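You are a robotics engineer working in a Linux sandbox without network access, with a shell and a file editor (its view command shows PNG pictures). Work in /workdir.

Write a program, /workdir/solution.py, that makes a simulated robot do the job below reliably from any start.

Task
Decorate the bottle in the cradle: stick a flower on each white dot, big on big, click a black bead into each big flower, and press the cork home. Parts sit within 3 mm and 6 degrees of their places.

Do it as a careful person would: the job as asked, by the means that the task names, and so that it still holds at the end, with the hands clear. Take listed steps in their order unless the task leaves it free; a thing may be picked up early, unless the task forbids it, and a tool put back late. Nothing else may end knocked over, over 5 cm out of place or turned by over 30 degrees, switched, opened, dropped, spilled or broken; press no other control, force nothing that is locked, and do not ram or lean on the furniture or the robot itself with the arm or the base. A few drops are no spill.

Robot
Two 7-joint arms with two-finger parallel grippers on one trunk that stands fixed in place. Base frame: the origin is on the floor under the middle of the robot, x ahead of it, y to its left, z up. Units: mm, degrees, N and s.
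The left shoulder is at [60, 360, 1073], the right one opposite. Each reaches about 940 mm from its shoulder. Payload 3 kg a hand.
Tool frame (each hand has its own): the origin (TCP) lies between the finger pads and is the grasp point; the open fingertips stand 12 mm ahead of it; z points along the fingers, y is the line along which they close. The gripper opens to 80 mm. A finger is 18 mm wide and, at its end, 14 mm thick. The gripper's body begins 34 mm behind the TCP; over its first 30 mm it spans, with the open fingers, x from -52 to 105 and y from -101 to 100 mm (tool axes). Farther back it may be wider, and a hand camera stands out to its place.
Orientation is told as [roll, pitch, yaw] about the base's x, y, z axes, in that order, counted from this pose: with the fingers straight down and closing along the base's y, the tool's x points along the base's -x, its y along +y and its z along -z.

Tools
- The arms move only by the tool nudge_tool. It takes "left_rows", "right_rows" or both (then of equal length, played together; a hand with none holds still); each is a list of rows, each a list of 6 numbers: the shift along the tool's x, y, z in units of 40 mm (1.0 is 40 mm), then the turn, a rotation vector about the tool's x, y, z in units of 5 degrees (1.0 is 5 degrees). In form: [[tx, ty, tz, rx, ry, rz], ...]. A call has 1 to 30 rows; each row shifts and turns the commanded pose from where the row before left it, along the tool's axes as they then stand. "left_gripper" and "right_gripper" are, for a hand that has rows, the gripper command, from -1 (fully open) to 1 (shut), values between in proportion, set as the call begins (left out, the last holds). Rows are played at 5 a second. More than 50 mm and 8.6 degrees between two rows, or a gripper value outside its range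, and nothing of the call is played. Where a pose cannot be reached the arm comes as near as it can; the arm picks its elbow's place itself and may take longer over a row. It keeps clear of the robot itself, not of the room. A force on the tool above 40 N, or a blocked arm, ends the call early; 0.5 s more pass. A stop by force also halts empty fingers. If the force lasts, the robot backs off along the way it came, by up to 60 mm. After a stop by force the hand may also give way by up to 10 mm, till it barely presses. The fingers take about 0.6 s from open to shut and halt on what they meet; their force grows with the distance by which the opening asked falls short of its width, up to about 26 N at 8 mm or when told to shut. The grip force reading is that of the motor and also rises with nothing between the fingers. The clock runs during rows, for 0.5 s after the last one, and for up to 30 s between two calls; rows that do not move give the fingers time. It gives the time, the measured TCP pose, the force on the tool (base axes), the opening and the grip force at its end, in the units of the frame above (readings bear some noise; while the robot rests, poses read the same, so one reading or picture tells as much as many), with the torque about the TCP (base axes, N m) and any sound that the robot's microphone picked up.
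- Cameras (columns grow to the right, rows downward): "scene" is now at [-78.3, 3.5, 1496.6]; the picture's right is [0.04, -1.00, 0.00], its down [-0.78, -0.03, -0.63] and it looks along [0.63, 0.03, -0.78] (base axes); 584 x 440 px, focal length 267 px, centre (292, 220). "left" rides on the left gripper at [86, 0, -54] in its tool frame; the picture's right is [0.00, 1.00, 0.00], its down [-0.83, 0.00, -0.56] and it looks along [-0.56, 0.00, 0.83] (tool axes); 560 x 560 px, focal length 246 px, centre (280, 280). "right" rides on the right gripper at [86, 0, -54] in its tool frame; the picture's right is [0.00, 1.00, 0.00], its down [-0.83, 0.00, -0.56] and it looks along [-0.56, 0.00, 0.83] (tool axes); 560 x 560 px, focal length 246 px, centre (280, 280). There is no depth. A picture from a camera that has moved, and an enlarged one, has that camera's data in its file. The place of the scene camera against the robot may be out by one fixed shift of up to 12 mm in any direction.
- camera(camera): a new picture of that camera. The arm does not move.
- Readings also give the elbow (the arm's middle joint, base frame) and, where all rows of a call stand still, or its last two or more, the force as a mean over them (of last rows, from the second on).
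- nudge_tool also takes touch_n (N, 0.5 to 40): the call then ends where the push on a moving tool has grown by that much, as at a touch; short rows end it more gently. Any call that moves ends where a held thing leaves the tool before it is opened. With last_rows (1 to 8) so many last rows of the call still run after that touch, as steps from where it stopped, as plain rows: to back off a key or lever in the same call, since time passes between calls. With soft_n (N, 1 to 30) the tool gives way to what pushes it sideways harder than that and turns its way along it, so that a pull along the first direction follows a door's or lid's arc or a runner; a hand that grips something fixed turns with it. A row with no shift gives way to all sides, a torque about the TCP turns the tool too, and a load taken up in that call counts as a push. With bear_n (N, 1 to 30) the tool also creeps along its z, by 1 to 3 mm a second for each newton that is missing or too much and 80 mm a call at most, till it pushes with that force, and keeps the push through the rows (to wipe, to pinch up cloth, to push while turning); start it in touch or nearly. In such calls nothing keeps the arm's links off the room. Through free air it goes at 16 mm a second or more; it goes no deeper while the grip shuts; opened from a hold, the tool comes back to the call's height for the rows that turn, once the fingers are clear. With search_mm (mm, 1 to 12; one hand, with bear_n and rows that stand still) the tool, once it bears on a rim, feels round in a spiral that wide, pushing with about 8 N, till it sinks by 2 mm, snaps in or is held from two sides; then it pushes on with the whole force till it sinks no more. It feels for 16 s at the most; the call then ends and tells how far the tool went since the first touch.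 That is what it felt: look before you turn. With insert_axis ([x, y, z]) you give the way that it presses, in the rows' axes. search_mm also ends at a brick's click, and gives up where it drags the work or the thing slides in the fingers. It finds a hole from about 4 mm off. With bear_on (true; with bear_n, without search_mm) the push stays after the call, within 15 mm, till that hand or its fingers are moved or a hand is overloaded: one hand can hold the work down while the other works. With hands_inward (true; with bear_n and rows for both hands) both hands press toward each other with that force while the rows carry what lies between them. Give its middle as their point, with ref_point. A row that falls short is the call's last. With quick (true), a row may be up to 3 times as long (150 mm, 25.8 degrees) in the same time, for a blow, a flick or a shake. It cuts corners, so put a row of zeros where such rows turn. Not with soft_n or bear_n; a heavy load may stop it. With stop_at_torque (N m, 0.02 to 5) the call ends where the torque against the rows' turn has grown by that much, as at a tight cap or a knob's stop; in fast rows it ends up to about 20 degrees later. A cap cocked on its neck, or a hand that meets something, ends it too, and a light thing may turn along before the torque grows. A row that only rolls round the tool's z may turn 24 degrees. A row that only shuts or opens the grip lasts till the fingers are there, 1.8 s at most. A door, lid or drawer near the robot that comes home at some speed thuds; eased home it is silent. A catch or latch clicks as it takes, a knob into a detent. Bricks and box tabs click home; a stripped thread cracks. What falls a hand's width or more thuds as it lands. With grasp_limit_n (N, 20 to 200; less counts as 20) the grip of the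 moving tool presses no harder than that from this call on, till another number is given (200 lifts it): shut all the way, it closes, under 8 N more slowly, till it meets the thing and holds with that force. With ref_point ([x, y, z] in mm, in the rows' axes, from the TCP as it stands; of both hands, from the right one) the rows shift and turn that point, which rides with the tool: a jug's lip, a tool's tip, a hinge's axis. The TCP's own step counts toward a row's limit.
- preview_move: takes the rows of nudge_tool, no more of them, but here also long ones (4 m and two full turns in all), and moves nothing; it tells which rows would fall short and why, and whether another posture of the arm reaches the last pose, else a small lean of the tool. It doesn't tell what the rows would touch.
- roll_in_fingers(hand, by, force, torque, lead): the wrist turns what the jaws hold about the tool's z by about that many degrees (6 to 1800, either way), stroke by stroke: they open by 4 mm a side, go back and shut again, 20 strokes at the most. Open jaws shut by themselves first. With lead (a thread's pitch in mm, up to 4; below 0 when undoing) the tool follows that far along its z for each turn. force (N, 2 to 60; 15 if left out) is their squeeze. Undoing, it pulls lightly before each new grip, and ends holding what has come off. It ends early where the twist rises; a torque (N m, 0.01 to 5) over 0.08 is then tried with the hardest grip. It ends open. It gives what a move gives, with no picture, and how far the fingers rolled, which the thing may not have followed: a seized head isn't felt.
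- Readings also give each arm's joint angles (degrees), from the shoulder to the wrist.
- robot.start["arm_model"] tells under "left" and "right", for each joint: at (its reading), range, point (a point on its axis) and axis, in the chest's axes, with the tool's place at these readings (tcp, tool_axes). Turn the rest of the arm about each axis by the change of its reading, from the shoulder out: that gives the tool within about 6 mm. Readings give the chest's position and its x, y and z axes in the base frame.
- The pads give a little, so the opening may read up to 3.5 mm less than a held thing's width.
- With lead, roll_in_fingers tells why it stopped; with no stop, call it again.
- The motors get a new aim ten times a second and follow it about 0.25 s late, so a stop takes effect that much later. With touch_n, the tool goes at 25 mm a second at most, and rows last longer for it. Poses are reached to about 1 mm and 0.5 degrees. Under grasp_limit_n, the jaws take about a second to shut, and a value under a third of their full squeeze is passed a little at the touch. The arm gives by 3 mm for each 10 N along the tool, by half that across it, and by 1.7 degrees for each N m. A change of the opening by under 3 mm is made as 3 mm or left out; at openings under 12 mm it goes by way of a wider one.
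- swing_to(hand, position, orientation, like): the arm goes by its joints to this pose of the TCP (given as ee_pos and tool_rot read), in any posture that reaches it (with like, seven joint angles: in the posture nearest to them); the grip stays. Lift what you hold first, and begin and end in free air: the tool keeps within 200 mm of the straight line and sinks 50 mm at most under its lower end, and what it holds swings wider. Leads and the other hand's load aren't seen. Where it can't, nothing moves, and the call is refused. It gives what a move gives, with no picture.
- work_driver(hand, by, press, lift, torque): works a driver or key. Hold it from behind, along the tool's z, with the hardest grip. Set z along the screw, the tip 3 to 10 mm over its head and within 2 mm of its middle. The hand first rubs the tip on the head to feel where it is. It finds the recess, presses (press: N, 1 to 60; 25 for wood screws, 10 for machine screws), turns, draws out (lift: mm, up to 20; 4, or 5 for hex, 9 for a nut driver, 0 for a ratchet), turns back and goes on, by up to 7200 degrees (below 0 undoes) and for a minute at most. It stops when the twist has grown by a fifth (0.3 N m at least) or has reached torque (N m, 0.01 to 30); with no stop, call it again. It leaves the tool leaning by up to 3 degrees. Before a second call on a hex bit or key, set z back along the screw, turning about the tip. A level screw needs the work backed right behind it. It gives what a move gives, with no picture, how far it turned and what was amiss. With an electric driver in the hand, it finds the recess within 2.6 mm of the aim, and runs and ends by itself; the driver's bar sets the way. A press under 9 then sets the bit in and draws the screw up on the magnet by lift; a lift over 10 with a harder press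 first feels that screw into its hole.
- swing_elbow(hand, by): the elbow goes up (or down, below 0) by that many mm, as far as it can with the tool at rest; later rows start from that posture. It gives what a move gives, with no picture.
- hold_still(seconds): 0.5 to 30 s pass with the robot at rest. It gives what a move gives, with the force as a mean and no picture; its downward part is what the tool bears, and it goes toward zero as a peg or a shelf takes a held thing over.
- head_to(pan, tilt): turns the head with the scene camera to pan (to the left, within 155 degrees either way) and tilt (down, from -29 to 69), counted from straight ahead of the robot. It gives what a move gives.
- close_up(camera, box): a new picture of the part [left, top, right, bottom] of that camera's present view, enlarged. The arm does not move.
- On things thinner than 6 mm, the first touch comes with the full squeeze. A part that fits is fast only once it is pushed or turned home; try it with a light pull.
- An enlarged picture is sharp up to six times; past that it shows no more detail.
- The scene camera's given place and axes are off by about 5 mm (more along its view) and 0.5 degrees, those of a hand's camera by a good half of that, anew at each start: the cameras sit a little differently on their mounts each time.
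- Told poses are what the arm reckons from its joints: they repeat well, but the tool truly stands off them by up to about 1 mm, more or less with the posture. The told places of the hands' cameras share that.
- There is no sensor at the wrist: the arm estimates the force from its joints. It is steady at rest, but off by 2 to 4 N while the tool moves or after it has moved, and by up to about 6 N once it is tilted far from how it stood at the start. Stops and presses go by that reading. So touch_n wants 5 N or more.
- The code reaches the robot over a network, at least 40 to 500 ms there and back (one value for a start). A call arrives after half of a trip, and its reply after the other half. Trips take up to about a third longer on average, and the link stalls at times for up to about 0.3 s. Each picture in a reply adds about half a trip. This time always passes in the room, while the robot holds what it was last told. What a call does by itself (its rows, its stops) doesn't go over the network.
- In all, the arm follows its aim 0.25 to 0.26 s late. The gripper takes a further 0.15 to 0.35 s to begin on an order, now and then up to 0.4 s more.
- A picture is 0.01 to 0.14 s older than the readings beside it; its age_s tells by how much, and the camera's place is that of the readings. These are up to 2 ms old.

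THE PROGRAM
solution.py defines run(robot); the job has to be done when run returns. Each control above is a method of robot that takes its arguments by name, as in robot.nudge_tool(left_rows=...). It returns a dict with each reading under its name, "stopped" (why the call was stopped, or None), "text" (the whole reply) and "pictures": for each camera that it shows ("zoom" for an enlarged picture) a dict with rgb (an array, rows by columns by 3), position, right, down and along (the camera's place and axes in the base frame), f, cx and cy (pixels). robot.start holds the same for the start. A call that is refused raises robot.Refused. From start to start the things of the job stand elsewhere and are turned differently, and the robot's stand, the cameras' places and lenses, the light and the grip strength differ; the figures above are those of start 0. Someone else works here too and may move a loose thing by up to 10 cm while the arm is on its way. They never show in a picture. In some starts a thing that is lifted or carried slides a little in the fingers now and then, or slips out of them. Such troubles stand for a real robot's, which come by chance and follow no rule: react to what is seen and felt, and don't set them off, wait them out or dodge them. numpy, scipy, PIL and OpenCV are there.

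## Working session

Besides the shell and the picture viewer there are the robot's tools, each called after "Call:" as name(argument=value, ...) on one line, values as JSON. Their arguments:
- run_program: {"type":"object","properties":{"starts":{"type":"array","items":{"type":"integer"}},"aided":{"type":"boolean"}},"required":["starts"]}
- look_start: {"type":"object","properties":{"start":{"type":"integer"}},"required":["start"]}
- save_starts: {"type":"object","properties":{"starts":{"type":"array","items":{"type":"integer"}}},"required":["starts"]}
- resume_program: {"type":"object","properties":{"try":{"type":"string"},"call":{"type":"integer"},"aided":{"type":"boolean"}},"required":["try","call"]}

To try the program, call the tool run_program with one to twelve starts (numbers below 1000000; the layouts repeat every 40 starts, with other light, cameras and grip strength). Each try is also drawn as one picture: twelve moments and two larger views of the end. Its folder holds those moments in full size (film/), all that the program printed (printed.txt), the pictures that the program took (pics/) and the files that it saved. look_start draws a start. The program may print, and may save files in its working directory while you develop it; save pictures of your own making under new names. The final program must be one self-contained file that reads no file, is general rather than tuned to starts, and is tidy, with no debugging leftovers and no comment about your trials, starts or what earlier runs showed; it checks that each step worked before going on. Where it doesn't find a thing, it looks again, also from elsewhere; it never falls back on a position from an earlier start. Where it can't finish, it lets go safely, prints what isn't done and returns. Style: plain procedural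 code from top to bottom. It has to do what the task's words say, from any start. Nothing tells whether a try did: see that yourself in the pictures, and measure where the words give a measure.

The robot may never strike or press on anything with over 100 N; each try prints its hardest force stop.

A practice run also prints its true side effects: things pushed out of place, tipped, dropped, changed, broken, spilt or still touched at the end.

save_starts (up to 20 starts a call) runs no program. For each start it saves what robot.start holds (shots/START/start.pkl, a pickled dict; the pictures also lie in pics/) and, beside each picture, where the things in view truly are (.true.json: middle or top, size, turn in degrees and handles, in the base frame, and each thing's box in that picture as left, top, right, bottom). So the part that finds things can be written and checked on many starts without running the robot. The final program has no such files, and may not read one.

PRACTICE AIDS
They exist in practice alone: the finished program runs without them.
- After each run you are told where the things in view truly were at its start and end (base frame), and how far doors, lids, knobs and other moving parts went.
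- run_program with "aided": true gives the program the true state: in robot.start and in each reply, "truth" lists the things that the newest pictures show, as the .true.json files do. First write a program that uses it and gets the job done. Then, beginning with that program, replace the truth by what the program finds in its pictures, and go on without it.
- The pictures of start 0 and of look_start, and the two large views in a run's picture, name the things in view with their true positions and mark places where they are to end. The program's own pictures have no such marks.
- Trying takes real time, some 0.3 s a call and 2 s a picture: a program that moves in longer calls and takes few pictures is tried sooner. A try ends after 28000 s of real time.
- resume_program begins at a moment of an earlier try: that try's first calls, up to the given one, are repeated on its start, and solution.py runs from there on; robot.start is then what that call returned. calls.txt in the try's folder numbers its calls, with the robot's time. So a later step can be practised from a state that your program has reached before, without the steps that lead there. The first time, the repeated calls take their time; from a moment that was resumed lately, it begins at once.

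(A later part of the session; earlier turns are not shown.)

```bash
cd /workdir; for d in runs/043*; do echo "== $d"; cat $d/out.txt; done
```

```text
== runs/043_start13
! fill: the big flower is no longer where it was
HOME 1111111111 tries [1, 1, 1, 1, 1, 1, 1, 1, 1, 1] real 1409
FINAL bi 1.8 z27 t0, bi 1.5 z26 t0, bi 1.3 z26 t0, sm 0.7 z26 t0, sm 1.0 z26 t0, sm 0.8 z26 t0, be 1.3 z34 t0, be 1.8 z34 t0, be 1.5 z34 t0, cork [-103.9    0.7    0. ] t90 y180
TILT None None [61, 61, 61, 61, 61, 61, 29] big v-20 HELD, big v-8 HELD, big v23 HELD, small v-26 HELD, small v8 HELD, small v28 HELD
== runs/043_start16
off small [ 2.2 -2.3]
! fill: the bead would not lie well for a grip
! fill: the bead would not lie well for a grip
swing right [ 118   57 -151  150   24   84  -49] away False
! fill: the bead would not lie well for a grip
! fill: the bead would not lie well for a grip
! fill: the bead would not lie well for a grip
! fill: the bead would not lie well for a grip
! fill: the bead would not lie well for a grip
! fill: the bead would not lie well for a grip
HOME 1111110111 tries [1, 1, 1, 1, 2, 1, 8, 1, 1, 1] real 3406
FINAL bi 0.4 z26 t0, bi 0.5 z26 t0, bi 0.8 z26 t0, sm 0.4 z26 t0, sm 1.7 z26 t0, sm 0.8 z26 t0, be 239.3 z-16 t90, be 0.8 z34 t0, be 0.5 z34 t0, cork [-104.    0.    0.] t90 y180
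TILT None None [43, 43, 43, 43, 43, 43, 47] big v23 HELD, big v-7 HELD, big v-22 HELD, small v8 HELD, small v29 HELD, small v-25 HELD
== runs/043_start24
! fill: the right arm was stopped: stopped in row 15 (right hand): the held thing left the tool; t
! put_aside: the bead is not between the fingers
! fill: the bead cannot be gripped where it lies
! fill: the bead cannot be gripped where it lies
swing left [-142   71  139  148  -38   96   18] away False
! fill: no loose bead was found
swing left [-138   75  138  148  -41   99   21] away False
! fill: no loose bead was found
swing left [ 118   58 -152  152   24   83  -49] away False
! fill: the bead cannot be gripped where it lies
! fill: no loose bead was found
! fill: the bead cannot be gripped where it lies
shifted big [-1.1 -0.1]
HOME 1111111101 tries [1, 1, 2, 1, 1, 1, 1, 1, 8, 1] real 2527
FINAL bi 3.1 z26 t0, bi 0.2 z26 t0, bi 2.6 z26 t0, sm 1.9 z26 t0, sm 0.9 z26 t0, sm 1.0 z26 t0, be 2.6 z34 t0, be 923.7 z-785 t90, be 3.1 z34 t0, cork [-104.    -0.2    0. ] t90 y180
TILT None stopped in row 15 (left hand): the held thing left the tool; the commanded pose is now the measured one [58, 58, 58, 58, 58, 58, 32] big v-9 HELD, big v-22 HELD, big v21 HELD, small v-24 HELD, small v28 HELD, small v9 HELD
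== runs/043_start31
! fill: the right hand cannot bring the small flower to its place
! fill: the flower did not get down to its dot
off small [ 0.8 -2.1]
HOME 1111111111 tries [1, 1, 1, 4, 1, 1, 1, 1, 1, 1] real 1277
FINAL bi 0.8 z26 t0, bi 0.9 z26 t0, bi 1.3 z26 t0, sm 0.8 z26 t0, sm 1.3 z26 t0, sm 0.9 z27 t0, be 0.9 z34 t0, be 1.3 z34 t0, be 0.8 z34 t0, cork [-105.    0.    0.] t90 y180
! tilt_test: it found no way there; nothing moved
Traceback (most recent call last):
  File "solution.py", line 1834, in attempt
    step(*things)
    ~~~~^^^^^^^^^
  File "solution.py", line 2017, in tilt_test
    robot.swing_to(hand=h,position=shifted(pose(0),UP*220)[:3].tolist(),orientation=pose(0)[3:].tolist(),like=robot_like); note(robot.hold_still(seconds=0.5))
    ~~~~~~~~~~~~~~^^^^^^^^^^^^^^^^^^^^^^^^^^^^^^^^^^^^^^^^^^^^^^^^^^^^^^^^^^^^^^^^^^^^^^^^^^^^^^^^^^^^^^^^^^^^^^^^^^^^^^^
Refused: it found no way there; nothing moved
== runs/043_start39
! fill: the bead is no longer where it was
shifted small [-1.5 -0.7]
HOME 1111111111 tries [1, 1, 1, 2, 1, 1, 2, 1, 1, 1] real 1286
FINAL bi 0.8 z27 t0, bi 1.8 z27 t0, bi 0.9 z26 t0, sm 0.7 z26 t0, sm 0.8 z26 t0, sm 0.6 z27 t0, be 0.9 z34 t0, be 0.8 z34 t0, be 1.8 z34 t0, cork [-105.    1.    0.] t90 y180
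! tilt_test: it found no way there; nothing moved
Traceback (most recent call last):
  File "solution.py", line 1834, in attempt
    step(*things)
    ~~~~^^^^^^^^^
  File "solution.py", line 2017, in tilt_test
    robot.swing_to(hand=h,position=shifted(pose(0),UP*220)[:3].tolist(),orientation=pose(0)[3:].tolist(),like=robot_like); note(robot.hold_still(seconds=0.5))
    ~~~~~~~~~~~~~~^^^^^^^^^^^^^^^^^^^^^^^^^^^^^^^^^^^^^^^^^^^^^^^^^^^^^^^^^^^^^^^^^^^^^^^^^^^^^^^^^^^^^^^^^^^^^^^^^^^^^^^
Refused: it found no way there; nothing moved
== runs/043_start9
off small [ 2.5 -0.5]
HOME 1111111111 tries [1, 1, 1, 1, 2, 1, 1, 1, 1, 1] real 1172
FINAL bi 1.3 z26 t0, bi 1.3 z26 t0, bi 0.3 z26 t0, sm 1.4 z26 t0, sm 1.3 z26 t0, sm 1.3 z26 t0, be 1.3 z34 t0, be 0.3 z34 t0, be 1.3 z34 t0, cork [-104.7   -0.     0. ] t90 y180
TILT None None [61, 61, 61, 61, 61, 61, 29] big v-21 HELD, big v23 HELD, big v-8 HELD, small v26 HELD, small v8 HELD, small v-25 HELD
```

```bash
cd /workdir; ls; wc -l src/*.py; cat src/a_head.py src/b_motion.py
```

```text
__pycache__
callof.py
dev
lib.py
mk.sh
mont.py
pics
pk.py
runs
shots
solution.py
src
src_v1
src_v2
src_v3
src_v4
start0
sub.py
sv.py
t1.py
t10.py
t11.py
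t12.py
t13.py
t14.py
t15.py
t16.py
t17.py
t18.py
t19.py
t2.py
t20.py
t21.py
t22.py
t3.py
t4.py
t5.py
t6.py
t7.py
t8.py
t9.py
tab.py
   68 src/a_head.py
  366 src/b_motion.py
  127 src/c_vision.py
   87 src/d_shapes.py
  201 src/e_bottle.py
  124 src/f_parts.py
  223 src/g_find.py
  189 src/h_plan.py
  219 src/i_act.py
  345 src/j_job.py
 1949 total
"""Decorate the bottle in the cradle: flowers on the dots, beads in the big flowers, cork home.

Units are mm, degrees, N and s. A tool pose is [x, y, z, roll, pitch, yaw] in the base frame,
with the yaw counted on past half a turn, as the wrist winds up. The bench frame has its origin
in the middle of the bottle, u from the neck to the bottom, v to the back of the table, z up.
"""
from contextlib import suppress

import cv2
import numpy as np
from scipy.linalg import block_diag
from scipy.optimize import least_squares
from scipy.spatial.transform import Rotation

HANDS = ("left", "right")
UP = np.array([0.0, 0.0, 1.0])
STILL = [0.0] * 6
FINGERS_DOWN = np.diag([-1.0, 1.0, -1.0])
SHOULDERS = {"left": np.array([60, 360, 1073]), "right": np.array([60, -360, 1073])}
PARKED = {"left": [330, 480, 1130, 0, 0, 0], "right": [330, -480, 1130, 0, 0, 0]}

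# The hand, in the tool frame.
CAMERA_PLACE = np.array([86.0, 0.0, -54.0])
CAMERA_SIGHT = np.array([-0.562, 0.0, 0.827])
PAD_NOTCHES = np.array([[8.75, 0.0, 3.4], [0.0, 0.0, -5.35]])
PAD_HALF_WIDTH = 9.0
FINGERTIP = 12.0
FINGER_THICKNESS = 14.0

# The work, in the bench frame. An obstacle is a column: u from, u to, v from, v to, how far
# it reaches out beyond that, and its top.
BOTTLE_TOP = 22.0
BOARD_TOP = -22.0
TABLE_TOP = -31.0
MOUTH = -102.5
TABLE = [-2000, 2000, -2000, 2000, 0, TABLE_TOP]
BOARD = [-272, 328, -150, 90, 0, BOARD_TOP]
SHEET = [155, 305, -105, 45, 0, BOARD_TOP + 1.5]
RACK = [-242, -112, -120, -90, 0, -14]
BOTTLE = [[-25, 73, -22, 22, 30, 15], [-25, 75, -22, 22, 24, BOTTLE_TOP],
          [-92, -55, -19, 19, 0, 19], [MOUTH, -92, -14, 14, 0, 15]]
CRADLE = [-18, 82, -65, 65, 0, -6]
END_STOP = [103, 118, -40, 40, 0, 2]
DARK_GAP = [92, 112, -42, 42, 0, 0]
GROUND = [TABLE, BOARD, SHEET, RACK, CRADLE, END_STOP] + BOTTLE
CORK_REST = [-236, -203, -16, 25, 0, -17]
CLUTTER = [[100, 460, 140, 900, 0, 135], [-400, 900, 225, 900, 0, 45], [-345, -95, 285, 900, 0, 280],
           [570, 900, 90, 900, 0, 100], [-900, -380, 120, 900, 0, 230]]
FIXTURES = GROUND + [CORK_REST] + CLUTTER
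WORK_AREA = [[-310, 530, -178, 130, 0, 0], [-310, 100, 130, 190, 0, 0]]
PLAN_U, PLAN_V = np.meshgrid(np.arange(-36, 94, 0.4), np.arange(-37, 37, 0.4))

FAMILY = {"big": "flower", "small": "flower", "bead": "bead", "cork": "cork"}
NAMES = {"big": "big flower", "small": "small flower", "bead": "bead", "cork": "cork"}
# How far below its origin a part bears on its seat, and how far short of it the grip may leave it.
SHOULDER = {"big": 4.5, "small": 4.5, "bead": 3.9, "cork": 9.5}
MAY_STOP_SHORT = {"big": 0.1, "small": 0.1, "bead": 3.2, "cork": 6.0}
# Half the length and half the width of the patch where a pad touches a part.
CONTACT = {"big": (3.3, 5), "small": (3.3, 3.2), "bead": (3.3, 1.5), "cork": (7, 4)}
SURE = 1.3

state = {}


class Trouble(Exception):
    """A step did not work out."""


# ---------------------------------------------------------------- geometry

def unit(vector):
    return vector / np.linalg.norm(vector, axis=-1, keepdims=True)


def turn(rotation_vector):
    """Rotation matrix of a rotation vector in degrees."""
    return Rotation.from_rotvec(rotation_vector, degrees=True).as_matrix()


def angle_between(a, b):
    return np.degrees(np.arccos(np.clip(unit(a) @ unit(b), -1, 1)))


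def cheapest(costs, count):
    """The places of the lowest costs, leaving out the infinite ones."""
    return [k for k in np.argsort(costs)[:count] if np.isfinite(costs[k])]


def axes_of(poses):
    """Tool axes, as columns, of one pose or of a list of poses."""
    angles = np.asarray(poses, float)[..., 3:]
    return Rotation.from_euler("xyz", angles, degrees=True).as_matrix() @ FINGERS_DOWN


def angles_of(axes):
    """Roll, pitch and yaw of tool axes."""
    turned = axes @ FINGERS_DOWN
    return np.degrees(np.stack([np.arctan2(turned[..., 2, 1], turned[..., 2, 2]),
                                -np.arcsin(turned[..., 2, 0].clip(-1, 1)),
                                np.arctan2(turned[..., 1, 0], turned[..., 0, 0])], -1))


def pose_with(point, in_tool, roll, pitch, yaw):
    """The pose with these angles that brings a point of the tool frame to a point in the room."""
    pose = np.array([0, 0, 0, roll, pitch, yaw], float)
    pose[:3] = point - axes_of(pose) @ in_tool
    return pose


def shifted(pose, shift):
    return np.asarray(pose, float) + np.r_[shift, 0, 0, 0]


def to_bench(points):
    return (points - state["bench"]["centre"]) @ state["bench"]["axes"]


def from_bench(points):
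    return np.asarray(points, float) @ state["bench"]["axes"].T + state["bench"]["centre"]


def path_through(poses, step, swing):
    """Poses along straight legs, at most `step` mm and `swing` degrees apart."""
    path = [np.asarray(poses[0], float)]
    for goal in poses[1:]:
        leg = goal - path[-1]
        count = np.ceil(max(np.linalg.norm(leg[:3]) / step, np.linalg.norm(leg[3:]) / swing))
        path += list(np.linspace(path[-1], goal, int(count) + 1)[1:])


# ---------------------------------------------------------------- reach and clearance

def arm_chain(hand, joints):
    """Joint points, joint axes, TCP and tool axes for rows of joint angles."""
    start = state["robot"].start
    model = start["arm_model"][hand]
    axes = np.tile(np.array(start["chest axes"]).T, (len(joints), 1, 1))
    origin = np.tile(start["chest position"], (len(joints), 1))
    points, lines = [], []
    for k, (point, axis) in enumerate(zip(model["point"], model["axis"])):
        points.append(axes @ point + origin)
        lines.append(axes @ axis)
        axes = axes @ turn(np.outer(joints[:, k] - model["at"][k], axis))
        origin = points[-1] - axes @ point
    tool_axes = Rotation.from_matrix(np.array(model["tool_axes"]).T).as_matrix()
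    return np.stack(points, 1), np.stack(lines, 1), axes @ model["tcp"] + origin, axes @ tool_axes


def strain(hand, poses):
    """How awkward each pose is for the arm: near 0 when easy, infinite when out of reach."""
    start = state["robot"].start
    model = start["arm_model"][hand]
    low, high = np.array(model["range"]).T
    low[3] = 38
    middle, half = (low + high) / 2, (high - low) / 2
    first = np.r_[start[hand + "_ee_pos"], start[hand + "_tool_rot"]]
    joints = np.tile(model["at"], (len(poses), 1))
    for share in np.r_[np.linspace(0.05, 1, 20), np.ones(12)]:
        aim = first + share * (poses - first)
        points, lines, tcp, axes = arm_chain(hand, joints)
        twist = Rotation.from_matrix(axes_of(aim) @ axes.transpose(0, 2, 1)).as_rotvec()
        error = np.c_[(aim[:, :3] - tcp) / 300, twist]
        slopes = np.concatenate([np.cross(lines, tcp[:, None] - points) / 300, lines], 2)
        inverse = slopes @ np.linalg.inv(slopes.transpose(0, 2, 1) @ slopes + 1e-3 * np.eye(6))
        relax = -0.25 * ((joints - middle) / half) ** 9
        error_left = error - np.einsum("njk,nj->nk", slopes, relax)
        change = np.degrees(relax + np.einsum("njk,nk->nj", inverse, error_left))
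        joints = np.clip(joints + np.clip(change, -25, 25), low, high)
    slack = np.minimum(joints - low, high - joints).min(1)
    wrist = to_bench(points[:, 4])[:, None]
    fine = (np.abs(error).max(1) < 0.01) & (slack > 6) & (gap_to(wrist, FIXTURES)[:, 0] > 70)
    return np.where(fine, 12 / slack.clip(1), np.inf)


def block(xs, ys, zs, radius):
    """Balls (x, y, z, radius) on a grid."""
    return np.stack(np.meshgrid(xs, ys, zs, [radius]), -1).reshape(-1, 4)


def fingertips(opening):
    """The ends of the fingers as balls without a radius, in the tool frame."""
    across = np.outer([-1, 1], opening / 2 + np.linspace(0, FINGER_THICKNESS, 3)).ravel()
    return block(np.linspace(-1, 1, 5) * PAD_HALF_WIDTH, across, [FINGERTIP, 4, -4], 0)


def hand_balls(opening):
    """The hand as balls in the tool frame."""
    roots = np.outer([-1, 1], opening / 2 + np.array([8, 21])).ravel()
    across = np.linspace(-96, 96, 17)
    return np.vstack([
        fingertips(opening),
        block([-6, 6], roots, [-20, -29], 8),
        block([-13, 0, 13], across, [-41], 11),
        block([-22, 22], across, [-56, -74, -92], 14),
        block([-47, -35], [-14, 0, 14], [-53, -69, -85], 13),
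        block([95], [0], [-68], 26),
        block([50, 70], [0], [-80], 19),
        block([0], [0], [-135, -175, -215], 60),
        block([50], [50], [-135], 38)])


def gap_beside(points, column):
    """Level distance from points of the bench frame to a column, below 0 within it."""
    u0, u1, v0, v1, beyond, _ = column
    u = np.maximum(u0 - points[..., 0], points[..., 0] - u1)
    v = np.maximum(v0 - points[..., 1], points[..., 1] - v1)
    return np.hypot(u.clip(0), v.clip(0)) + np.maximum(u, v).clip(max=0) - beyond


def gap_to(points, columns):
    """Distance from points of the bench frame to the nearest column, below 0 inside one."""
    nearest = np.full(points.shape[:-1], np.inf)
    for column in columns:
        beside, above = gap_beside(points, column), points[..., 2] - column[5]
        gap = np.hypot(beside.clip(0), above.clip(0)) + np.maximum(beside, above).clip(max=0)
        nearest = np.minimum(nearest, gap)
    return nearest


def ground_under(points, columns, margin=0):
    """The highest top of the columns that lie under points of the bench frame."""
    return np.max([np.where(gap_beside(points, column) <= margin, column[5], -np.inf)
                   for column in columns], 0)


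def screened(points, eye):
    """Which points the bottle, its cradle or the board hide from an eye."""
    sights = unit(eye - points)[..., None, :] * np.array([3, 7, 12, 18, 25, 33, 45, 60])[:, None]
    return gap_to(to_bench(points[..., None, :] + sights), GROUND[1:]).min(-1) < -1.2


def carried(poses, points):
    """Points of the tool frame in the room, for each pose."""
    poses = np.asarray(poses)
    return points @ np.swapaxes(axes_of(poses), -1, -2) + poses[..., None, :3]


def clearance(poses, opening, columns):
    """The least gap between the hand and the columns, for each pose."""
    balls = hand_balls(opening)
    return (gap_to(to_bench(carried(poses, balls[:, :3])), columns) - balls[:, 3]).min(1)


def fitted():
    """The parts that are in their seats."""
    return [seat["part"] for seat in state["seats"] if seat["part"]]


def obstacles(but=None):
    """The fixtures and a round column for every known part, but for the one named.

    A part that was only sighted, not measured, gets a margin.
    """
    columns = list(FIXTURES)
    for part in state["loose"] + fitted():
        if part is not but and part["sure"] > SURE:
            points, margin = to_bench(points_of(part)), 0 if "match" in part else 8
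            u, v, _ = (points.min(0) + points.max(0)) / 2
            radius = np.hypot(*(points[:, :2] - [u, v]).T).max()
            columns.append([u, u, v, v, radius + margin, points[:, 2].max() + 2 * margin])
    return columns


# ---------------------------------------------------------------- moving

def note(reply, hand=None, yaw_near=0.0):
    """Keep the readings of a reply."""
    for side in HANDS:
        arm = state[side]
        pose = np.r_[reply[side + "_ee_pos"], reply[side + "_tool_rot"]]
        near = yaw_near if side == hand else arm["pose"][5]
        pose[5] += 360 * round((near - pose[5]) / 360)
        arm["pose"] = pose
        arm["joints"] = np.array(reply[side + "_joint angles"])
        arm["opening"] = reply[side + "_opening"]
        arm["force"] = np.array(reply[side + "_wrist_force"])
    sounds = str(reply.get("heard"))
    if "snap" in sounds or "pop" in sounds:
        state["snapped"] = sounds.rfind("snap") > sounds.rfind("pop")


def rows_along(path):
    axes = axes_of(path)
    shifts = np.einsum("nji,nj->ni", axes[:-1], np.diff(path[:, :3], axis=0))
    turns = Rotation.from_matrix(axes[:-1].transpose(0, 2, 1) @ axes[1:]).as_rotvec(degrees=True)
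    return np.c_[shifts / 40, turns / 5].tolist()


def play(hand, rows, yaw_near=None, opening=None, **options):
    """One call of nudge_tool. Tells why it stopped early, or None."""
    if opening is not None:
        options[hand + "_gripper"] = float(np.clip(1 - opening / 40, -1, 1))
    reply = state["robot"].nudge_tool(**{hand + "_rows": rows}, **options)
    note(reply, hand, state[hand]["pose"][5] if yaw_near is None else yaw_near)
    heard(reply)  # DEV
    return reply["stopped"]


def go(hand, poses, step=40, **options):
    """Move through the poses along straight legs. Tells why it stopped early, or None."""
    path = path_through([state[hand]["pose"]] + list(poses), step, 8)
    for first in range(0, len(path) - 1, 28):
        piece = path[first:first + 29]
        piece[0] = state[hand]["pose"] if first == 0 else piece[0]
        rest = [STILL] * 2 if first + 29 >= len(path) else []
        stopped = play(hand, rows_along(piece) + rest, piece[:, 5].mean(), **options)
        if stopped:
            return stopped
    return None


def set_opening(hand, opening):
    play(hand, [STILL] * 4, opening=opening)


def in_reach(hand, poses):
    """Ask the robot whether it can follow these legs from where it stands."""
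    path = path_through([state[hand]["pose"]] + list(poses), 150, 25)
    if len(path) > 31:
        path = path_through([state[hand]["pose"]] + list(poses), 400, 60)
    try:
        reply = state["robot"].preview_move(**{hand + "_rows": rows_along(path)})
    except state["robot"].Refused:
        return False
    WHY.append(' '.join(reply["text"].split())[:260])  # DEV
    return "every row is in reach" in reply["text"]


def route(hand, goal, opening, drawn_in):
    """Legs to a pose, as low over the obstacles as is safe, or None.

    On the way the hand is drawn in toward its shoulder by so many mm, where it turns freely;
    a hand that holds a part stays over the table.
    """
    start, columns = state[hand]["pose"], obstacles()
    ends = clearance(np.array([start, goal]), opening, columns).min()
    for level in (-100, 20, 55, 80, 110, 150, 210, 280):
        legs = [shifted(pose, UP * max(0, from_bench(UP * level)[2] - pose[2]))
                for pose in (start, goal)]
        if drawn_in:
            ways = [shifted(pose, drawn_in * unit((SHOULDERS[hand] - pose[:3]) * [1, 1, 0]))
                    for pose in legs]
            if state[hand]["held"]:
                ways = [np.r_[from_bench(np.maximum(to_bench(way[:3]), [-260, -135, -99])), way[3:]]
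                        for way in ways]
            legs[1:1] = ways
        if clearance(path_through(legs, 12, 6), opening, columns).min() > 14:
            whole = path_through([start] + legs + [goal], 12, 6)
            if clearance(whole, opening, columns).min() > min(ends, 3) - 1:
                return legs + [goal]
    return None


def move(hand, poses, **options):
    """Move through the poses, where nothing should stop the hand."""
    stopped = go(hand, poses, **options)
    if stopped:
        raise Trouble(f"the {hand} arm was stopped: {stopped}")


def travel(hand, goal, opening=None, then=()):
    """Go to a pose over the obstacles, if it and the poses after it can be reached."""
    arm = state[hand]
    for drawn_in in (0, 90, 200, -100):
        legs = route(hand, goal, max(arm["opening"], opening or 0), drawn_in)
        WHY[:] = ['no route']  # DEV
        if legs and in_reach(hand, legs + list(then)):
            move(hand, legs, opening=opening)
            if np.abs(goal - arm["pose"]).max() > 1.5:
                move(hand, [goal])
            if np.abs(goal - arm["pose"]).max() >= 3: print('    x missed', (goal - arm["pose"]).round(1))  # DEV
            return np.abs(goal - arm["pose"]).max() < 3
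        print('    x', hand, drawn_in, arm["pose"].round().astype(int), goal.round().astype(int), arm["joints"].round().astype(int), WHY[-1])  # DEV
    return False


def effort(hand, poses):
    """A cost for the way from where the hand stands to each pose."""
    change = poses - state[hand]["pose"]
    return np.linalg.norm(change[:, :3], axis=1) / 600 + np.linalg.norm(change[:, 3:], axis=1) / 200


def wrung(hand):
    """Whether the arm has drifted into a posture with its shoulder turned backward."""
    return np.abs(state[hand]["joints"][[0, 2]]).max() > 100


def park(hand):
    """Take the hand up and back to its own side, out of the other one's way, and unwind the arm."""
    robot, arm, goal = state["robot"], state[hand], np.array(PARKED[hand], float)

    def away():
        return np.abs(goal - arm["pose"]).max() > 10

    for _ in range(3):
        if away():
            raised = shifted(arm["pose"], UP * np.clip(980 - arm["pose"][2], 0, 120))
            inward = np.r_[450, raised[1], max(raised[2], 1050), 0, 0, raised[5] / 2]
            ways = [[raised, inward, goal], [raised, goal], [inward, goal], [goal]]
            go(hand, next((way for way in ways if in_reach(hand, way)), ways[0]))
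            print('   parked', hand, arm["joints"].round().astype(int))  # DEV
    if arm["pose"][2] > 1050 and (away() or wrung(hand)):
        with suppress(robot.Refused):
            say('swing %s %s away %s' % (hand, arm["joints"].round().astype(int), away()))  # DEV
            note(robot.swing_to(hand=hand, position=PARKED[hand][:3], orientation=PARKED[hand][3:],
                                like=list(robot.start[hand + "_joint angles"])), hand)
            print('   swung', hand, arm["joints"].round().astype(int), arm["pose"].round())  # DEV
    if away():
        raise Trouble(f"the {hand} arm did not get out of the way")


def other_hand(hand):
    return HANDS[1 - HANDS.index(hand)]


def follow(bottle):
    """Carry the seats and the parts in them along to where the bottle now lies."""
    old, state["bottle"] = state["bottle"], bottle
    change = bottle["axes"] @ old["axes"].T
    for thing in state["seats"] + fitted():
        thing["centre"] = bottle["centre"] + change @ (thing["centre"] - old["centre"])
        thing["axes"] = change @ thing["axes"]


def make_room_for(hand):
    """Park the other hand, and go by this one's own measure of the bench."""
    park(other_hand(hand))
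    state["busy"] = hand
    own = state[hand].get("bench", state["bench"])
    follow(dict(state["bottle"], centre=state["bottle"]["centre"] + own["centre"] - state["bench"]["centre"]))
    state["bench"] = own
```

```bash
cd /workdir; cat src/g_find.py src/h_plan.py
```

```text
# ---------------------------------------------------------------- finding the parts

def ring_of(image, radius, count):
    """The image as it is at points on a ring round each pixel."""
    shifts = np.round(revolved([(radius, 0)], count)[:, :2]).astype(int)
    return [np.roll(image, shift, (0, 1)) for shift in shifts]


def peaks(strength, least, apart):
    """Row, column and strength of the peaks of an image that lie well apart."""
    strength, found = strength.copy(), []
    while strength.max() > least and len(found) < 12:
        row, column = np.unravel_index(strength.argmax(), strength.shape)
        found.append((row, column, strength.max()))
        cv2.circle(strength, (int(column), int(row)), int(apart(strength.max())), 0, -1)
    return found


def sightings(view, middle, half):
    """Rough guesses at the parts that a view shows in a square about a point."""
    steps = np.arange(-half, half + 1.0)
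    plan = to_bench(middle) + np.dstack(np.meshgrid(steps, steps, [0]))
    plan[..., 2] = ground_under(plan, [TABLE, BOARD, BOTTLE[1]]) + 5.5
    grid = from_bench(plan)
    pixels = pixels_of(view, grid)
    bottle = points_of(state["bottle"])
    behind_bottle = filled(view, pixels_of(view, np.vstack([bottle, bottle + UP * 8])))
    seen = (np.isfinite(ground_under(plan, WORK_AREA)) & (gap_beside(plan, DARK_GAP) > 0)
            & ((pixels > 0) & (pixels < len(view["rgb"]))).all(2)
            & ((grid - view["eye"]) @ view["axes"][:, 2] > 0)
            & (sample(hidden_by_hand(view).astype(np.float32), pixels) == 0)
            & ((sample(behind_bottle.astype(np.float32), pixels) == 0) | (plan[..., 2] > 0)))

    def plan_of(image):
        return sample(cv2.GaussianBlur(image, (0, 0), 0.3 * scale_at(view, middle)), pixels)

    def depth_of(mask, gaps):
        disc = cv2.getStructuringElement(cv2.MORPH_ELLIPSE, (gaps, gaps))
        whole = cv2.morphologyEx(np.pad(mask & seen, 9).astype(np.uint8), cv2.MORPH_CLOSE, disc)
        return cv2.GaussianBlur(cv2.distanceTransform(whole, cv2.DIST_L2, 5), (0, 0), 1)[9:-9, 9:-9]

    dark = cv2.morphologyEx(plan_of(shade_of(view, "bead")), cv2.MORPH_OPEN, np.ones((3, 3)))
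    inner = np.percentile(ring_of(dark, 2, 4) + ring_of(dark, 4, 8), 70, axis=0)
    contrast = cv2.GaussianBlur(np.percentile(ring_of(dark, 9.5, 16), 30, axis=0) / inner, (0, 0), 1)
    red, green, blue = colours = np.array([cv2.blur(plan_of(c), (4, 4)) for c in true_colours(view)])
    black = seen & (colours.max(0) < 1.35 * colours.min(0)) & (dark < 2.6)
    brown = (green < 0.8 * red) & (blue < 0.9 * green)
    found = [("big" if depth > 8 else "small", row, column, depth / 4) for row, column, depth
             in peaks(depth_of(plan_of(shade_of(view, "flower")) < 1.4, 9), 3.2, lambda depth: 1.6 * depth + 4)]
    found += [("bead", *peak) for peak in peaks(contrast * black, 1.12, lambda _: 11)]
    found += [("cork", row, column, depth / 6) for row, column, depth
              in peaks(depth_of(brown, 3), 6, lambda _: 40)]
    return [{"kind": kind, "centre": grid[row, column], "axes": np.eye(3), "sure": sure}
            for kind, row, column, sure in found]


def gap_between(a, b):
    return np.linalg.norm((a["centre"] - b["centre"])[:2])


def alike(a, b, within):
    return FAMILY[a["kind"]] == FAMILY[b["kind"]] and gap_between(a, b) < within


def forget(*parts):
    state["loose"] = [other for other in state["loose"] if not any(other is part for part in parts)]


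def look_over(hand, point, half, distance):
    """Look down at a square of the bench and note the loose parts in it."""
    if face(hand, point, distance):
        for part in sightings(close_up(hand, point, 1.15 * half), point, half):
            same = [known for known in state["loose"] + fitted()
                    if alike(part, known, max(10, radius_of(known)))]
            if all(known["sure"] < part["sure"] for known in same):
                forget(*same)
                state["loose"].append(part)


def nearest_hand(point):
    return min(state["hands"], key=lambda hand: np.linalg.norm(point - SHOULDERS[hand]))


def survey(rows, half, distance):
    """Look over the bench afresh, square by square."""
    state["loose"] = []
    points = [from_bench([u, v, BOARD_TOP]) for u in np.arange(-350 + half, 500, 1.3 * half) for v in rows]
    for hand in state["hands"]:
        for point in points:
            if nearest_hand(point) == hand:
                look_over(hand, point, half, distance)


def relief(flower, view):
    """How deeply the face that the view shows is grooved: the glued underside is smooth."""
    height = 4.4 * np.sign((view["eye"] - flower["centre"]) @ flower["axes"][:, 2])
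    rings = revolved([(share * radius_of(flower), height) for share in (0.35, 0.45, 0.55)], 72)
    pixels = pixels_of(view, rings @ flower["axes"].T + flower["centre"]).reshape(3, 72, 2)
    shades = sample(np.log(smooth_colours(view, 1.5).sum(0) + 1), pixels)
    return np.abs(np.fft.rfft(shades)[:, 5:21:5]).mean() / 36


def right_way_up(hand, flower, views):
    """The flower with its axis pointing out of its grooved face."""
    def slant(view):
        return 90 - abs(90 - angle_between(view["eye"] - flower["centre"], flower["axes"][:, 2]))

    for side in (1, -1):
        if min(map(slant, views)) > 50 and face(hand, flower["centre"], 170, [side * flower["axes"][:, 2]]):
            views = views + [close_up(hand, flower["centre"], 26)]
            flower = fit_part(flower, views)
    view = min(views, key=slant)
    top_shows = (view["eye"] - flower["centre"]) @ flower["axes"][:, 2] > 0
    if slant(view) < 60 and top_shows != (relief(flower, view) > 0.007):
        flower = fit_part(dict(flower, axes=flower["axes"] @ turn([180, 0, 0])), views)
    return flower


def best_fit(kinds, centre, views):
    """The part, of these kinds and however it lies about a point, that best matches the views."""
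    guesses = []
    for kind in kinds:
        if FAMILY[kind] == "flower":
            lies = [(0, 0, spin) for spin in (0, 24, 48)]
            lies += [(way, tilt, spin) for tilt in (40, 90) for way in range(0, 360, 60) for spin in (0, 36)]
        else:
            lies = [(way, tilt, 0) for tilt in (90, 135) for way in range(0, 360, 30)]
            lies += [(0, 0, 0), (0, 180, 0)]
        guesses += [{"kind": kind, "centre": centre, "axes": axes}
                    for axes in Rotation.from_euler("ZXZ", lies, degrees=True).as_matrix()]
    wide = 6 if kinds == ["cork"] else 3
    fits = [fit_part(guess, views, reaches=(wide, wide, 2, 1)) for guess in guesses]
    fits = [fit_part(fit, views, reaches=(1.6, 1.2, 0.8, 0.6))
            for fit in sorted(fits, key=lambda fit: -fit["match"])[:6]]
    return max(fits, key=lambda fit: fit["match"])


def meeting_point(views, points):
    """Where the sight lines from the views through the points come closest together."""
    flats = [np.eye(3) - np.outer(*[unit(point - view["eye"])] * 2) for view, point in zip(views, points)]
    flats.append(0.02 * np.eye(3))
    return np.linalg.solve(sum(flats), sum(flat @ point for flat, point in zip(flats, points + points[:1])))


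def rested(part):
    """The part, set level and on the ground under it where it nearly is so already."""
    axis, tilt = part["axes"][:, 2], tilt_of(part)
    even = 90 * round(tilt / 90)
    if abs(tilt - even) < 8:
        part = dict(part, axes=turn(unit(np.cross(UP, axis)) * (even - tilt)) @ part["axes"])
    lowest = to_bench(points_of(part))[:, 2].min()
    gap = ground_under(to_bench(part["centre"]), GROUND) - lowest
    return dict(part, centre=part["centre"] + UP * (0.6 * gap if abs(gap) < 3 else 0))


def inspect(part):
    """Look closely, from two sides, at what was sighted, and note how it truly lies."""
    hand = nearest_hand(part["centre"])
    spot, views, centres = part, [], []
    for aside in (0, 35):
        if face(hand, spot["centre"], 165, [view["axes"][:, 2] for view in views] or [-UP], aside):
            views.append(close_up(hand, spot["centre"], 40 if part["kind"] == "cork" else 28))
            near = [other for other in sightings(views[-1], spot["centre"], 40) if alike(other, spot, 18)
                    and not any(alike(other, done, 7) for done in fitted())]
            if not near and not centres:
                break
            spot = min(near, key=lambda other: gap_between(other, spot), default=spot)
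            centres.append(spot["centre"])
    forget(part)
    if len(centres) < 2:
        return None
    kinds = [kind for kind in FAMILY if FAMILY[kind] == FAMILY[part["kind"]]]
    part = best_fit(kinds, meeting_point(views, centres), views)
    log('fit', part)  # DEV
    if part["match"] < 0.48 or any(alike(part, done, 7) for done in fitted()):
        return None
    if FAMILY[part["kind"]] == "flower":
        part = right_way_up(hand, part, views)
    forget(*[other for other in state["loose"] if alike(other, part, 12)])
    state["loose"].append(dict(rested(part), sure=9))
    return state["loose"][-1]


def neighbours_of(part):
    """The loose parts that lie close by a part, nearest first, freshly measured."""
    def near():
        return [other for other in state["loose"] if other is not part and gap_between(other, part) < 60]

    forget(*near())
    look_over(nearest_hand(part["centre"]), part["centre"], 70, 165)
    measured = [inspect(other) for other in near() if other["sure"] > SURE]
    return sorted(filter(None, measured), key=lambda other: gap_between(other, part))


def find(kind, near):
    """A loose part of this kind, freshly measured; the bench is searched again if need be.

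    Things that could not be gripped are passed over, till it is clear that there are no others.
    """
    def doubt(part):
        return (np.linalg.norm(part["centre"] - near) + 1000 * (part["kind"] != kind)
                + 20000 * max(0, SURE - part["sure"]))

    for search in [None, ([-40], 150, 330), ([-115, 70], 100, 230), ([-150, -30, 90], 85, 200)]:
        if search:
            survey(*search)
        for _ in range(7):
            hopes = [part for part in state["loose"] if FAMILY[part["kind"]] == FAMILY[kind]
                     and (part["kind"] == kind or "match" not in part)
                     and not any(alike(part, other, 25) for other in state["passed over"])]
            if not hopes:
                break
            rough = min(hopes, key=doubt)
            part = inspect(rough)
            if part and part["kind"] == kind:
                return part
            if not part and rough["sure"] > SURE:
                look_over(nearest_hand(rough["centre"]), rough["centre"], 125, 280)
                forget(*[other for other in state["loose"] if alike(other, rough, 4)])
    state["passed over"] = []
    raise Trouble(f"no loose {NAMES[kind]} was found")


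# ---------------------------------------------------------------- planning

def in_hand(part, pose):
    """A part of the room in the frame of the tool."""
    axes = axes_of(pose)
    return dict(part, centre=(part["centre"] - pose[:3]) @ axes, axes=axes.T @ part["axes"])


def in_room(held, pose):
    axes = axes_of(pose)
    return dict(held, centre=pose[:3] + axes @ held["centre"], axes=axes @ held["axes"])


def width_of(held):
    return np.ptp(points_of(held)[:, 1])


def shortfall(kind, centres, axes):
    """How far short of its seat a held part must stay to keep the fingertips off the work."""
    corners = block([-PAD_HALF_WIDTH, PAD_HALF_WIDTH], [0], [FINGERTIP, -6], 0)[:, :3]
    ahead = (centres * axes).sum(-1) - (axes @ corners.T).min(-1)
    return np.maximum(0, ahead - SHOULDER[kind] + 0.7)


def wound(poses):
    """The poses at each winding of the wrist, and for each the row that it came from."""
    poses = np.c_[poses[:, :5], (poses[:, 5] + 180) % 360 - 180]
    every = np.vstack([poses + [0, 0, 0, 0, 0, turns * 360] for turns in (0, -1, 1)])
    keep = np.abs(every[:, 5]) < 275
    return every[keep], np.tile(np.arange(len(poses)), 3)[keep]


def pose_costs(hand, poses, openings, columns):
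    """What speaks against each pose: nearness of obstacles, strain, and the way there."""
    costs = np.full(len(poses), np.inf)
    for opening in np.unique(openings):
        rows = np.flatnonzero(np.broadcast_to(openings, len(poses)) == opening)
        rows = rows[clearance(poses[rows], opening, columns) > 0.2]
        if len(rows):
            gaps = clearance(poses[rows] + np.r_[4 * UP, 0, 0, 0], opening, columns)
            costs[rows] = 3 * np.exp(-gaps / 2)
    free = np.isfinite(costs)
    if free.any():
        costs[free] += strain(hand, poses[free]) + effort(hand, poses[free]) / 4
    return costs


def grips(hand, part, to_fit):
    """Poses in which the fingers would hold the part, with an opening and a cost for each.

    A grip `to_fit` has to be square to the part and to leave its lower end free.
    """
    kind, axis = part["kind"], part["axes"][:, 2]
    across = part["axes"][:, 0] if abs(axis[2]) > 0.98 else np.cross(UP, axis)
    first = np.degrees(np.arctan2(across[1], across[0])) - 90
    rolls = (0, -10, 10, -20, 20, -30, 30) if kind == "cork" else (0,)
    angles = np.array([[0, 0, 0, roll, pitch, first + yaw] for roll in rolls
                       for pitch in range(-35, 51, 5) for yaw in range(0, 360, 9)])
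    skew = np.degrees(np.arcsin(np.abs(axes_of(angles)[:, :, 1] @ axis).clip(0, 1)))
    keep = skew < (10 if to_fit else 91 if kind == "bead" else 35)
    angles, skew = angles[keep], skew[keep]
    axes = axes_of(angles)
    spans = np.einsum("pi,ni->np", points_of(part) - part["centre"], axes[:, :, 1])
    widths = np.ptp(spans, axis=1)
    openings = np.ceil(widths / 2) * 2 + 5
    middles = part["centre"] + axes[:, :, 1] * (spans.max(1) + spans.min(1))[:, None] / 2
    forward = unit(np.cross(axes[:, :, 1], UP))
    columns = [column for column in obstacles(part) if gap_beside(to_bench(part["centre"]), column) < 60]
    tips = np.array([np.vstack([fingertips(opening), fingertips(width - 1)])[:, :3]
                     for opening, width in zip(openings, widths)]) @ axes.transpose(0, 2, 1)
    lying = np.einsum("nij,i->nj", axes, axis)
    patch = block(*[size * np.array([-1, 0, 1]) for size in CONTACT[kind]], [0], 0)[:, :2]
    patch = (patch[:, :1] * lying[:, None, ::2]
             + patch[:, 1:] * unit(lying[:, None, 2::-2] * [1, -1] + 1e-9))
    best, poses = np.full(len(angles), np.inf), angles.copy()
    for offset in np.arange(-7.5, 8, 1.5):
        places = middles - axes[:, :, 2] * (2 if kind == "cork" else 5) + forward * offset
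        points = to_bench(places[:, None] + tips)
        least = (ground_under(points, columns, 1.2) + 0.7 - points[..., 2]).max(1).clip(0)
        for lift in (0, 0.7, 1.5, 2.5):
            lifted = places + np.outer(least + lift, UP)
            centres = np.einsum("nij,ni->nj", axes, part["centre"] - lifted)
            touches = centres[:, None, ::2] + patch
            margins = np.minimum(PAD_HALF_WIDTH - np.abs(touches[..., 0]), FINGERTIP - touches[..., 1])
            hold = np.clip(margins / 3 + 0.5, 0, 1).mean(1)
            short = shortfall(kind, centres, lying) * to_fit
            costs = 6 * (1 - hold) + 0.02 * np.abs(centres[:, 0]) + 0.6 * short + 0.05 * lift
            costs[(hold < 0.4) | (short > MAY_STOP_SHORT[kind] - 0.05)] = np.inf
            poses[costs < best, :3] = lifted[costs < best]
            best = np.minimum(best, costs)
    best += np.minimum(skew, 25) / 6 + np.abs(angles[:, 3]) / 15 + np.abs(angles[:, 4]) / 60
    if FAMILY[kind] == "flower":
        best += 1.5 * (widths - widths.min()) / (0.045 * widths.min())
    poses, rows = wound(poses[np.isfinite(best)])
    best, openings = best[np.isfinite(best)][rows], openings[np.isfinite(best)][rows]
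    for side, pose in state["tried"]:
        apart = np.abs(poses - pose)
        best += (side == hand) * (0.7 + 1.5 * (apart[:, 4] < 8) + 1.5 * (apart.max(1) < 25))
    return poses, openings, best + pose_costs(hand, poses, openings, obstacles(part))


def poses_about(centre, axis, point, pointing):
    """Poses, all round an axis of the room, that lay a point and a line of the tool on it."""
    first = Rotation.align_vectors([axis], [pointing])[0].as_matrix()
    axes = turn(np.outer(np.arange(0, 360, 6), axis)) @ first
    poses = np.c_[centre - axes @ point, angles_of(axes)]
    return wound(poses[(np.abs(poses[:, 3]) < 45) & (np.abs(poses[:, 4]) < 83)])[0]


def lookouts(poses, outward):
    """For each seated pose, one close by from which the camera sees the held part and its seat."""
    aside = np.cross(axes_of(poses)[:, :, 1], UP) * (22 + 0.4 * (poses[:, 4:5] - 30).clip(0))
    shifts = 22 * outward + (aside if outward[2] > 0.5 else 10 * outward + 6 * UP)
    return np.c_[poses[:, :3] + shifts, poses[:, 3:]]


def seatings(hand, held, seat, but=None, slack=0.8):
    """Poses in which the held part would sit in its seat, with a cost for each."""
    kind, pointing = held["kind"], unit(held["axes"][:, 2] * [1, 0, 1])
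    short = shortfall(kind, held["centre"], pointing)
    outward = seat["axes"][:, 2]
    poses = poses_about(seat["centre"] + outward * (SHOULDER[kind] + short), outward, held["centre"], pointing)
    costs = pose_costs(hand, poses + np.r_[slack * outward, 0, 0, 0], width_of(held) + 4, obstacles(but))
    free = np.isfinite(costs)
    if free.any():
        costs[free] += strain(hand, lookouts(poses[free], outward))
    return poses, costs + np.abs(poses[:, 3]) / 15


def layings(hand, held, but=None):
    """Poses that would lay the held part on a free spot of the board, ready for a better grip."""
    columns = [column for column in obstacles(but) if column not in (TABLE, BOARD, SHEET)]
    spots = block(np.arange(-180, 281, 20), np.arange(-100, 41, 20), [BOARD_TOP], 0)[:, :3]
    room = np.min([gap_beside(spots, column) for column in columns], 0)
    room = np.minimum(room, 25 + np.abs(gap_beside(spots, SHEET)))
    handy = np.abs(np.linalg.norm(from_bench(spots) - SHOULDERS[hand], axis=1) - 680)
    shared = np.max([np.linalg.norm(from_bench(spots) - place, axis=1) for place in SHOULDERS.values()], 0)
    spot = spots[np.argmax(6 * room.clip(max=50) - handy / 2 - (shared - 780).clip(0))]
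    spot = from_bench([spot[0], spot[1], ground_under(spot, GROUND)])
    poses = np.array([pose_with(spot, held["centre"], 0, pitch, yaw)
                      for pitch in range(-35, 51, 5) for yaw in range(-260, 261, 20)])
    bottoms = carried(poses, points_of(held))[..., 2].min(1)
    lowest = np.minimum(bottoms, carried(poses, fingertips(30)[:, :3])[..., 2].min(1))
    poses[:, 2] += spot[2] + 0.8 - lowest
    axes = axes_of(poses) @ held["axes"][:, 2]
    tilts = angle_between(axes, UP)
    if FAMILY[held["kind"]] == "flower":
        costs = np.where(tilts < 35, tilts / 15, 6 + np.abs(tilts - 88) / 8)
    else:
        way = from_bench([-1, 0, 0]) - from_bench([0, 0, 0]) if held["kind"] == "cork" else SHOULDERS[hand] - spot
        costs = np.abs(tilts - 90) / 10 + angle_between(axes * [1, 1, 0] + 1e-9, way * [1, 1, 0]) / 40
    costs += (bottoms - lowest) / 3
    rows = cheapest(costs, 150)
    return poses[rows], costs[rows] + pose_costs(hand, poses[rows], width_of(held) + 8, obstacles(but))


def touchings(hand, point, direction, columns):
    """Poses in which the shut fingertips would bear on a point, best first, each with its tip."""
    found = []
    for lean in (0, -15, 15, -30, 30, 45, 60, 75, -60, -75):
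        pointing = turn([0, lean, 0]) @ UP
        tip = np.array([PAD_HALF_WIDTH * np.sign(lean), 0, FINGERTIP])
        poses = poses_about(point - direction, direction, tip, pointing)
        if len(poses):
            costs = pose_costs(hand, poses, 0, columns) + abs(lean) / 30 + np.abs(poses[:, 3]) / 15
            found += [(cost, pose, tip) for cost, pose in zip(costs, poses)]
    return [found[k][1:] for k in cheapest([way[0] for way in found], 15)]


def plans(part, seat):
    """Ways to pick a part up, best first: to fit it in a seat or, with none, to lay it down anew."""
    found = []
    for hand in seat["hands"] if seat else state["hands"]:
        poses, openings, costs = grips(hand, part, seat is not None)
        onward = {}
        for k in cheapest(costs, 300):
            if len(found) > 5 and costs[k] > sorted(plan["cost"] for plan in found)[5]:
                break
            held = in_hand(part, poses[k])
            lean = round(np.degrees(np.arctan2(*held["axes"][::2, 2])) / 5)
            if lean not in onward:
                ends = seatings(hand, held, seat, part) if seat else layings(hand, held, part)
                onward[lean] = ends[1].min(initial=np.inf)
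            if np.isfinite(onward[lean]):
                found.append({"hand": hand, "pose": poses[k], "opening": openings[k],
                              "cost": costs[k] + onward[lean]})
    return sorted(found, key=lambda plan: plan["cost"])
```

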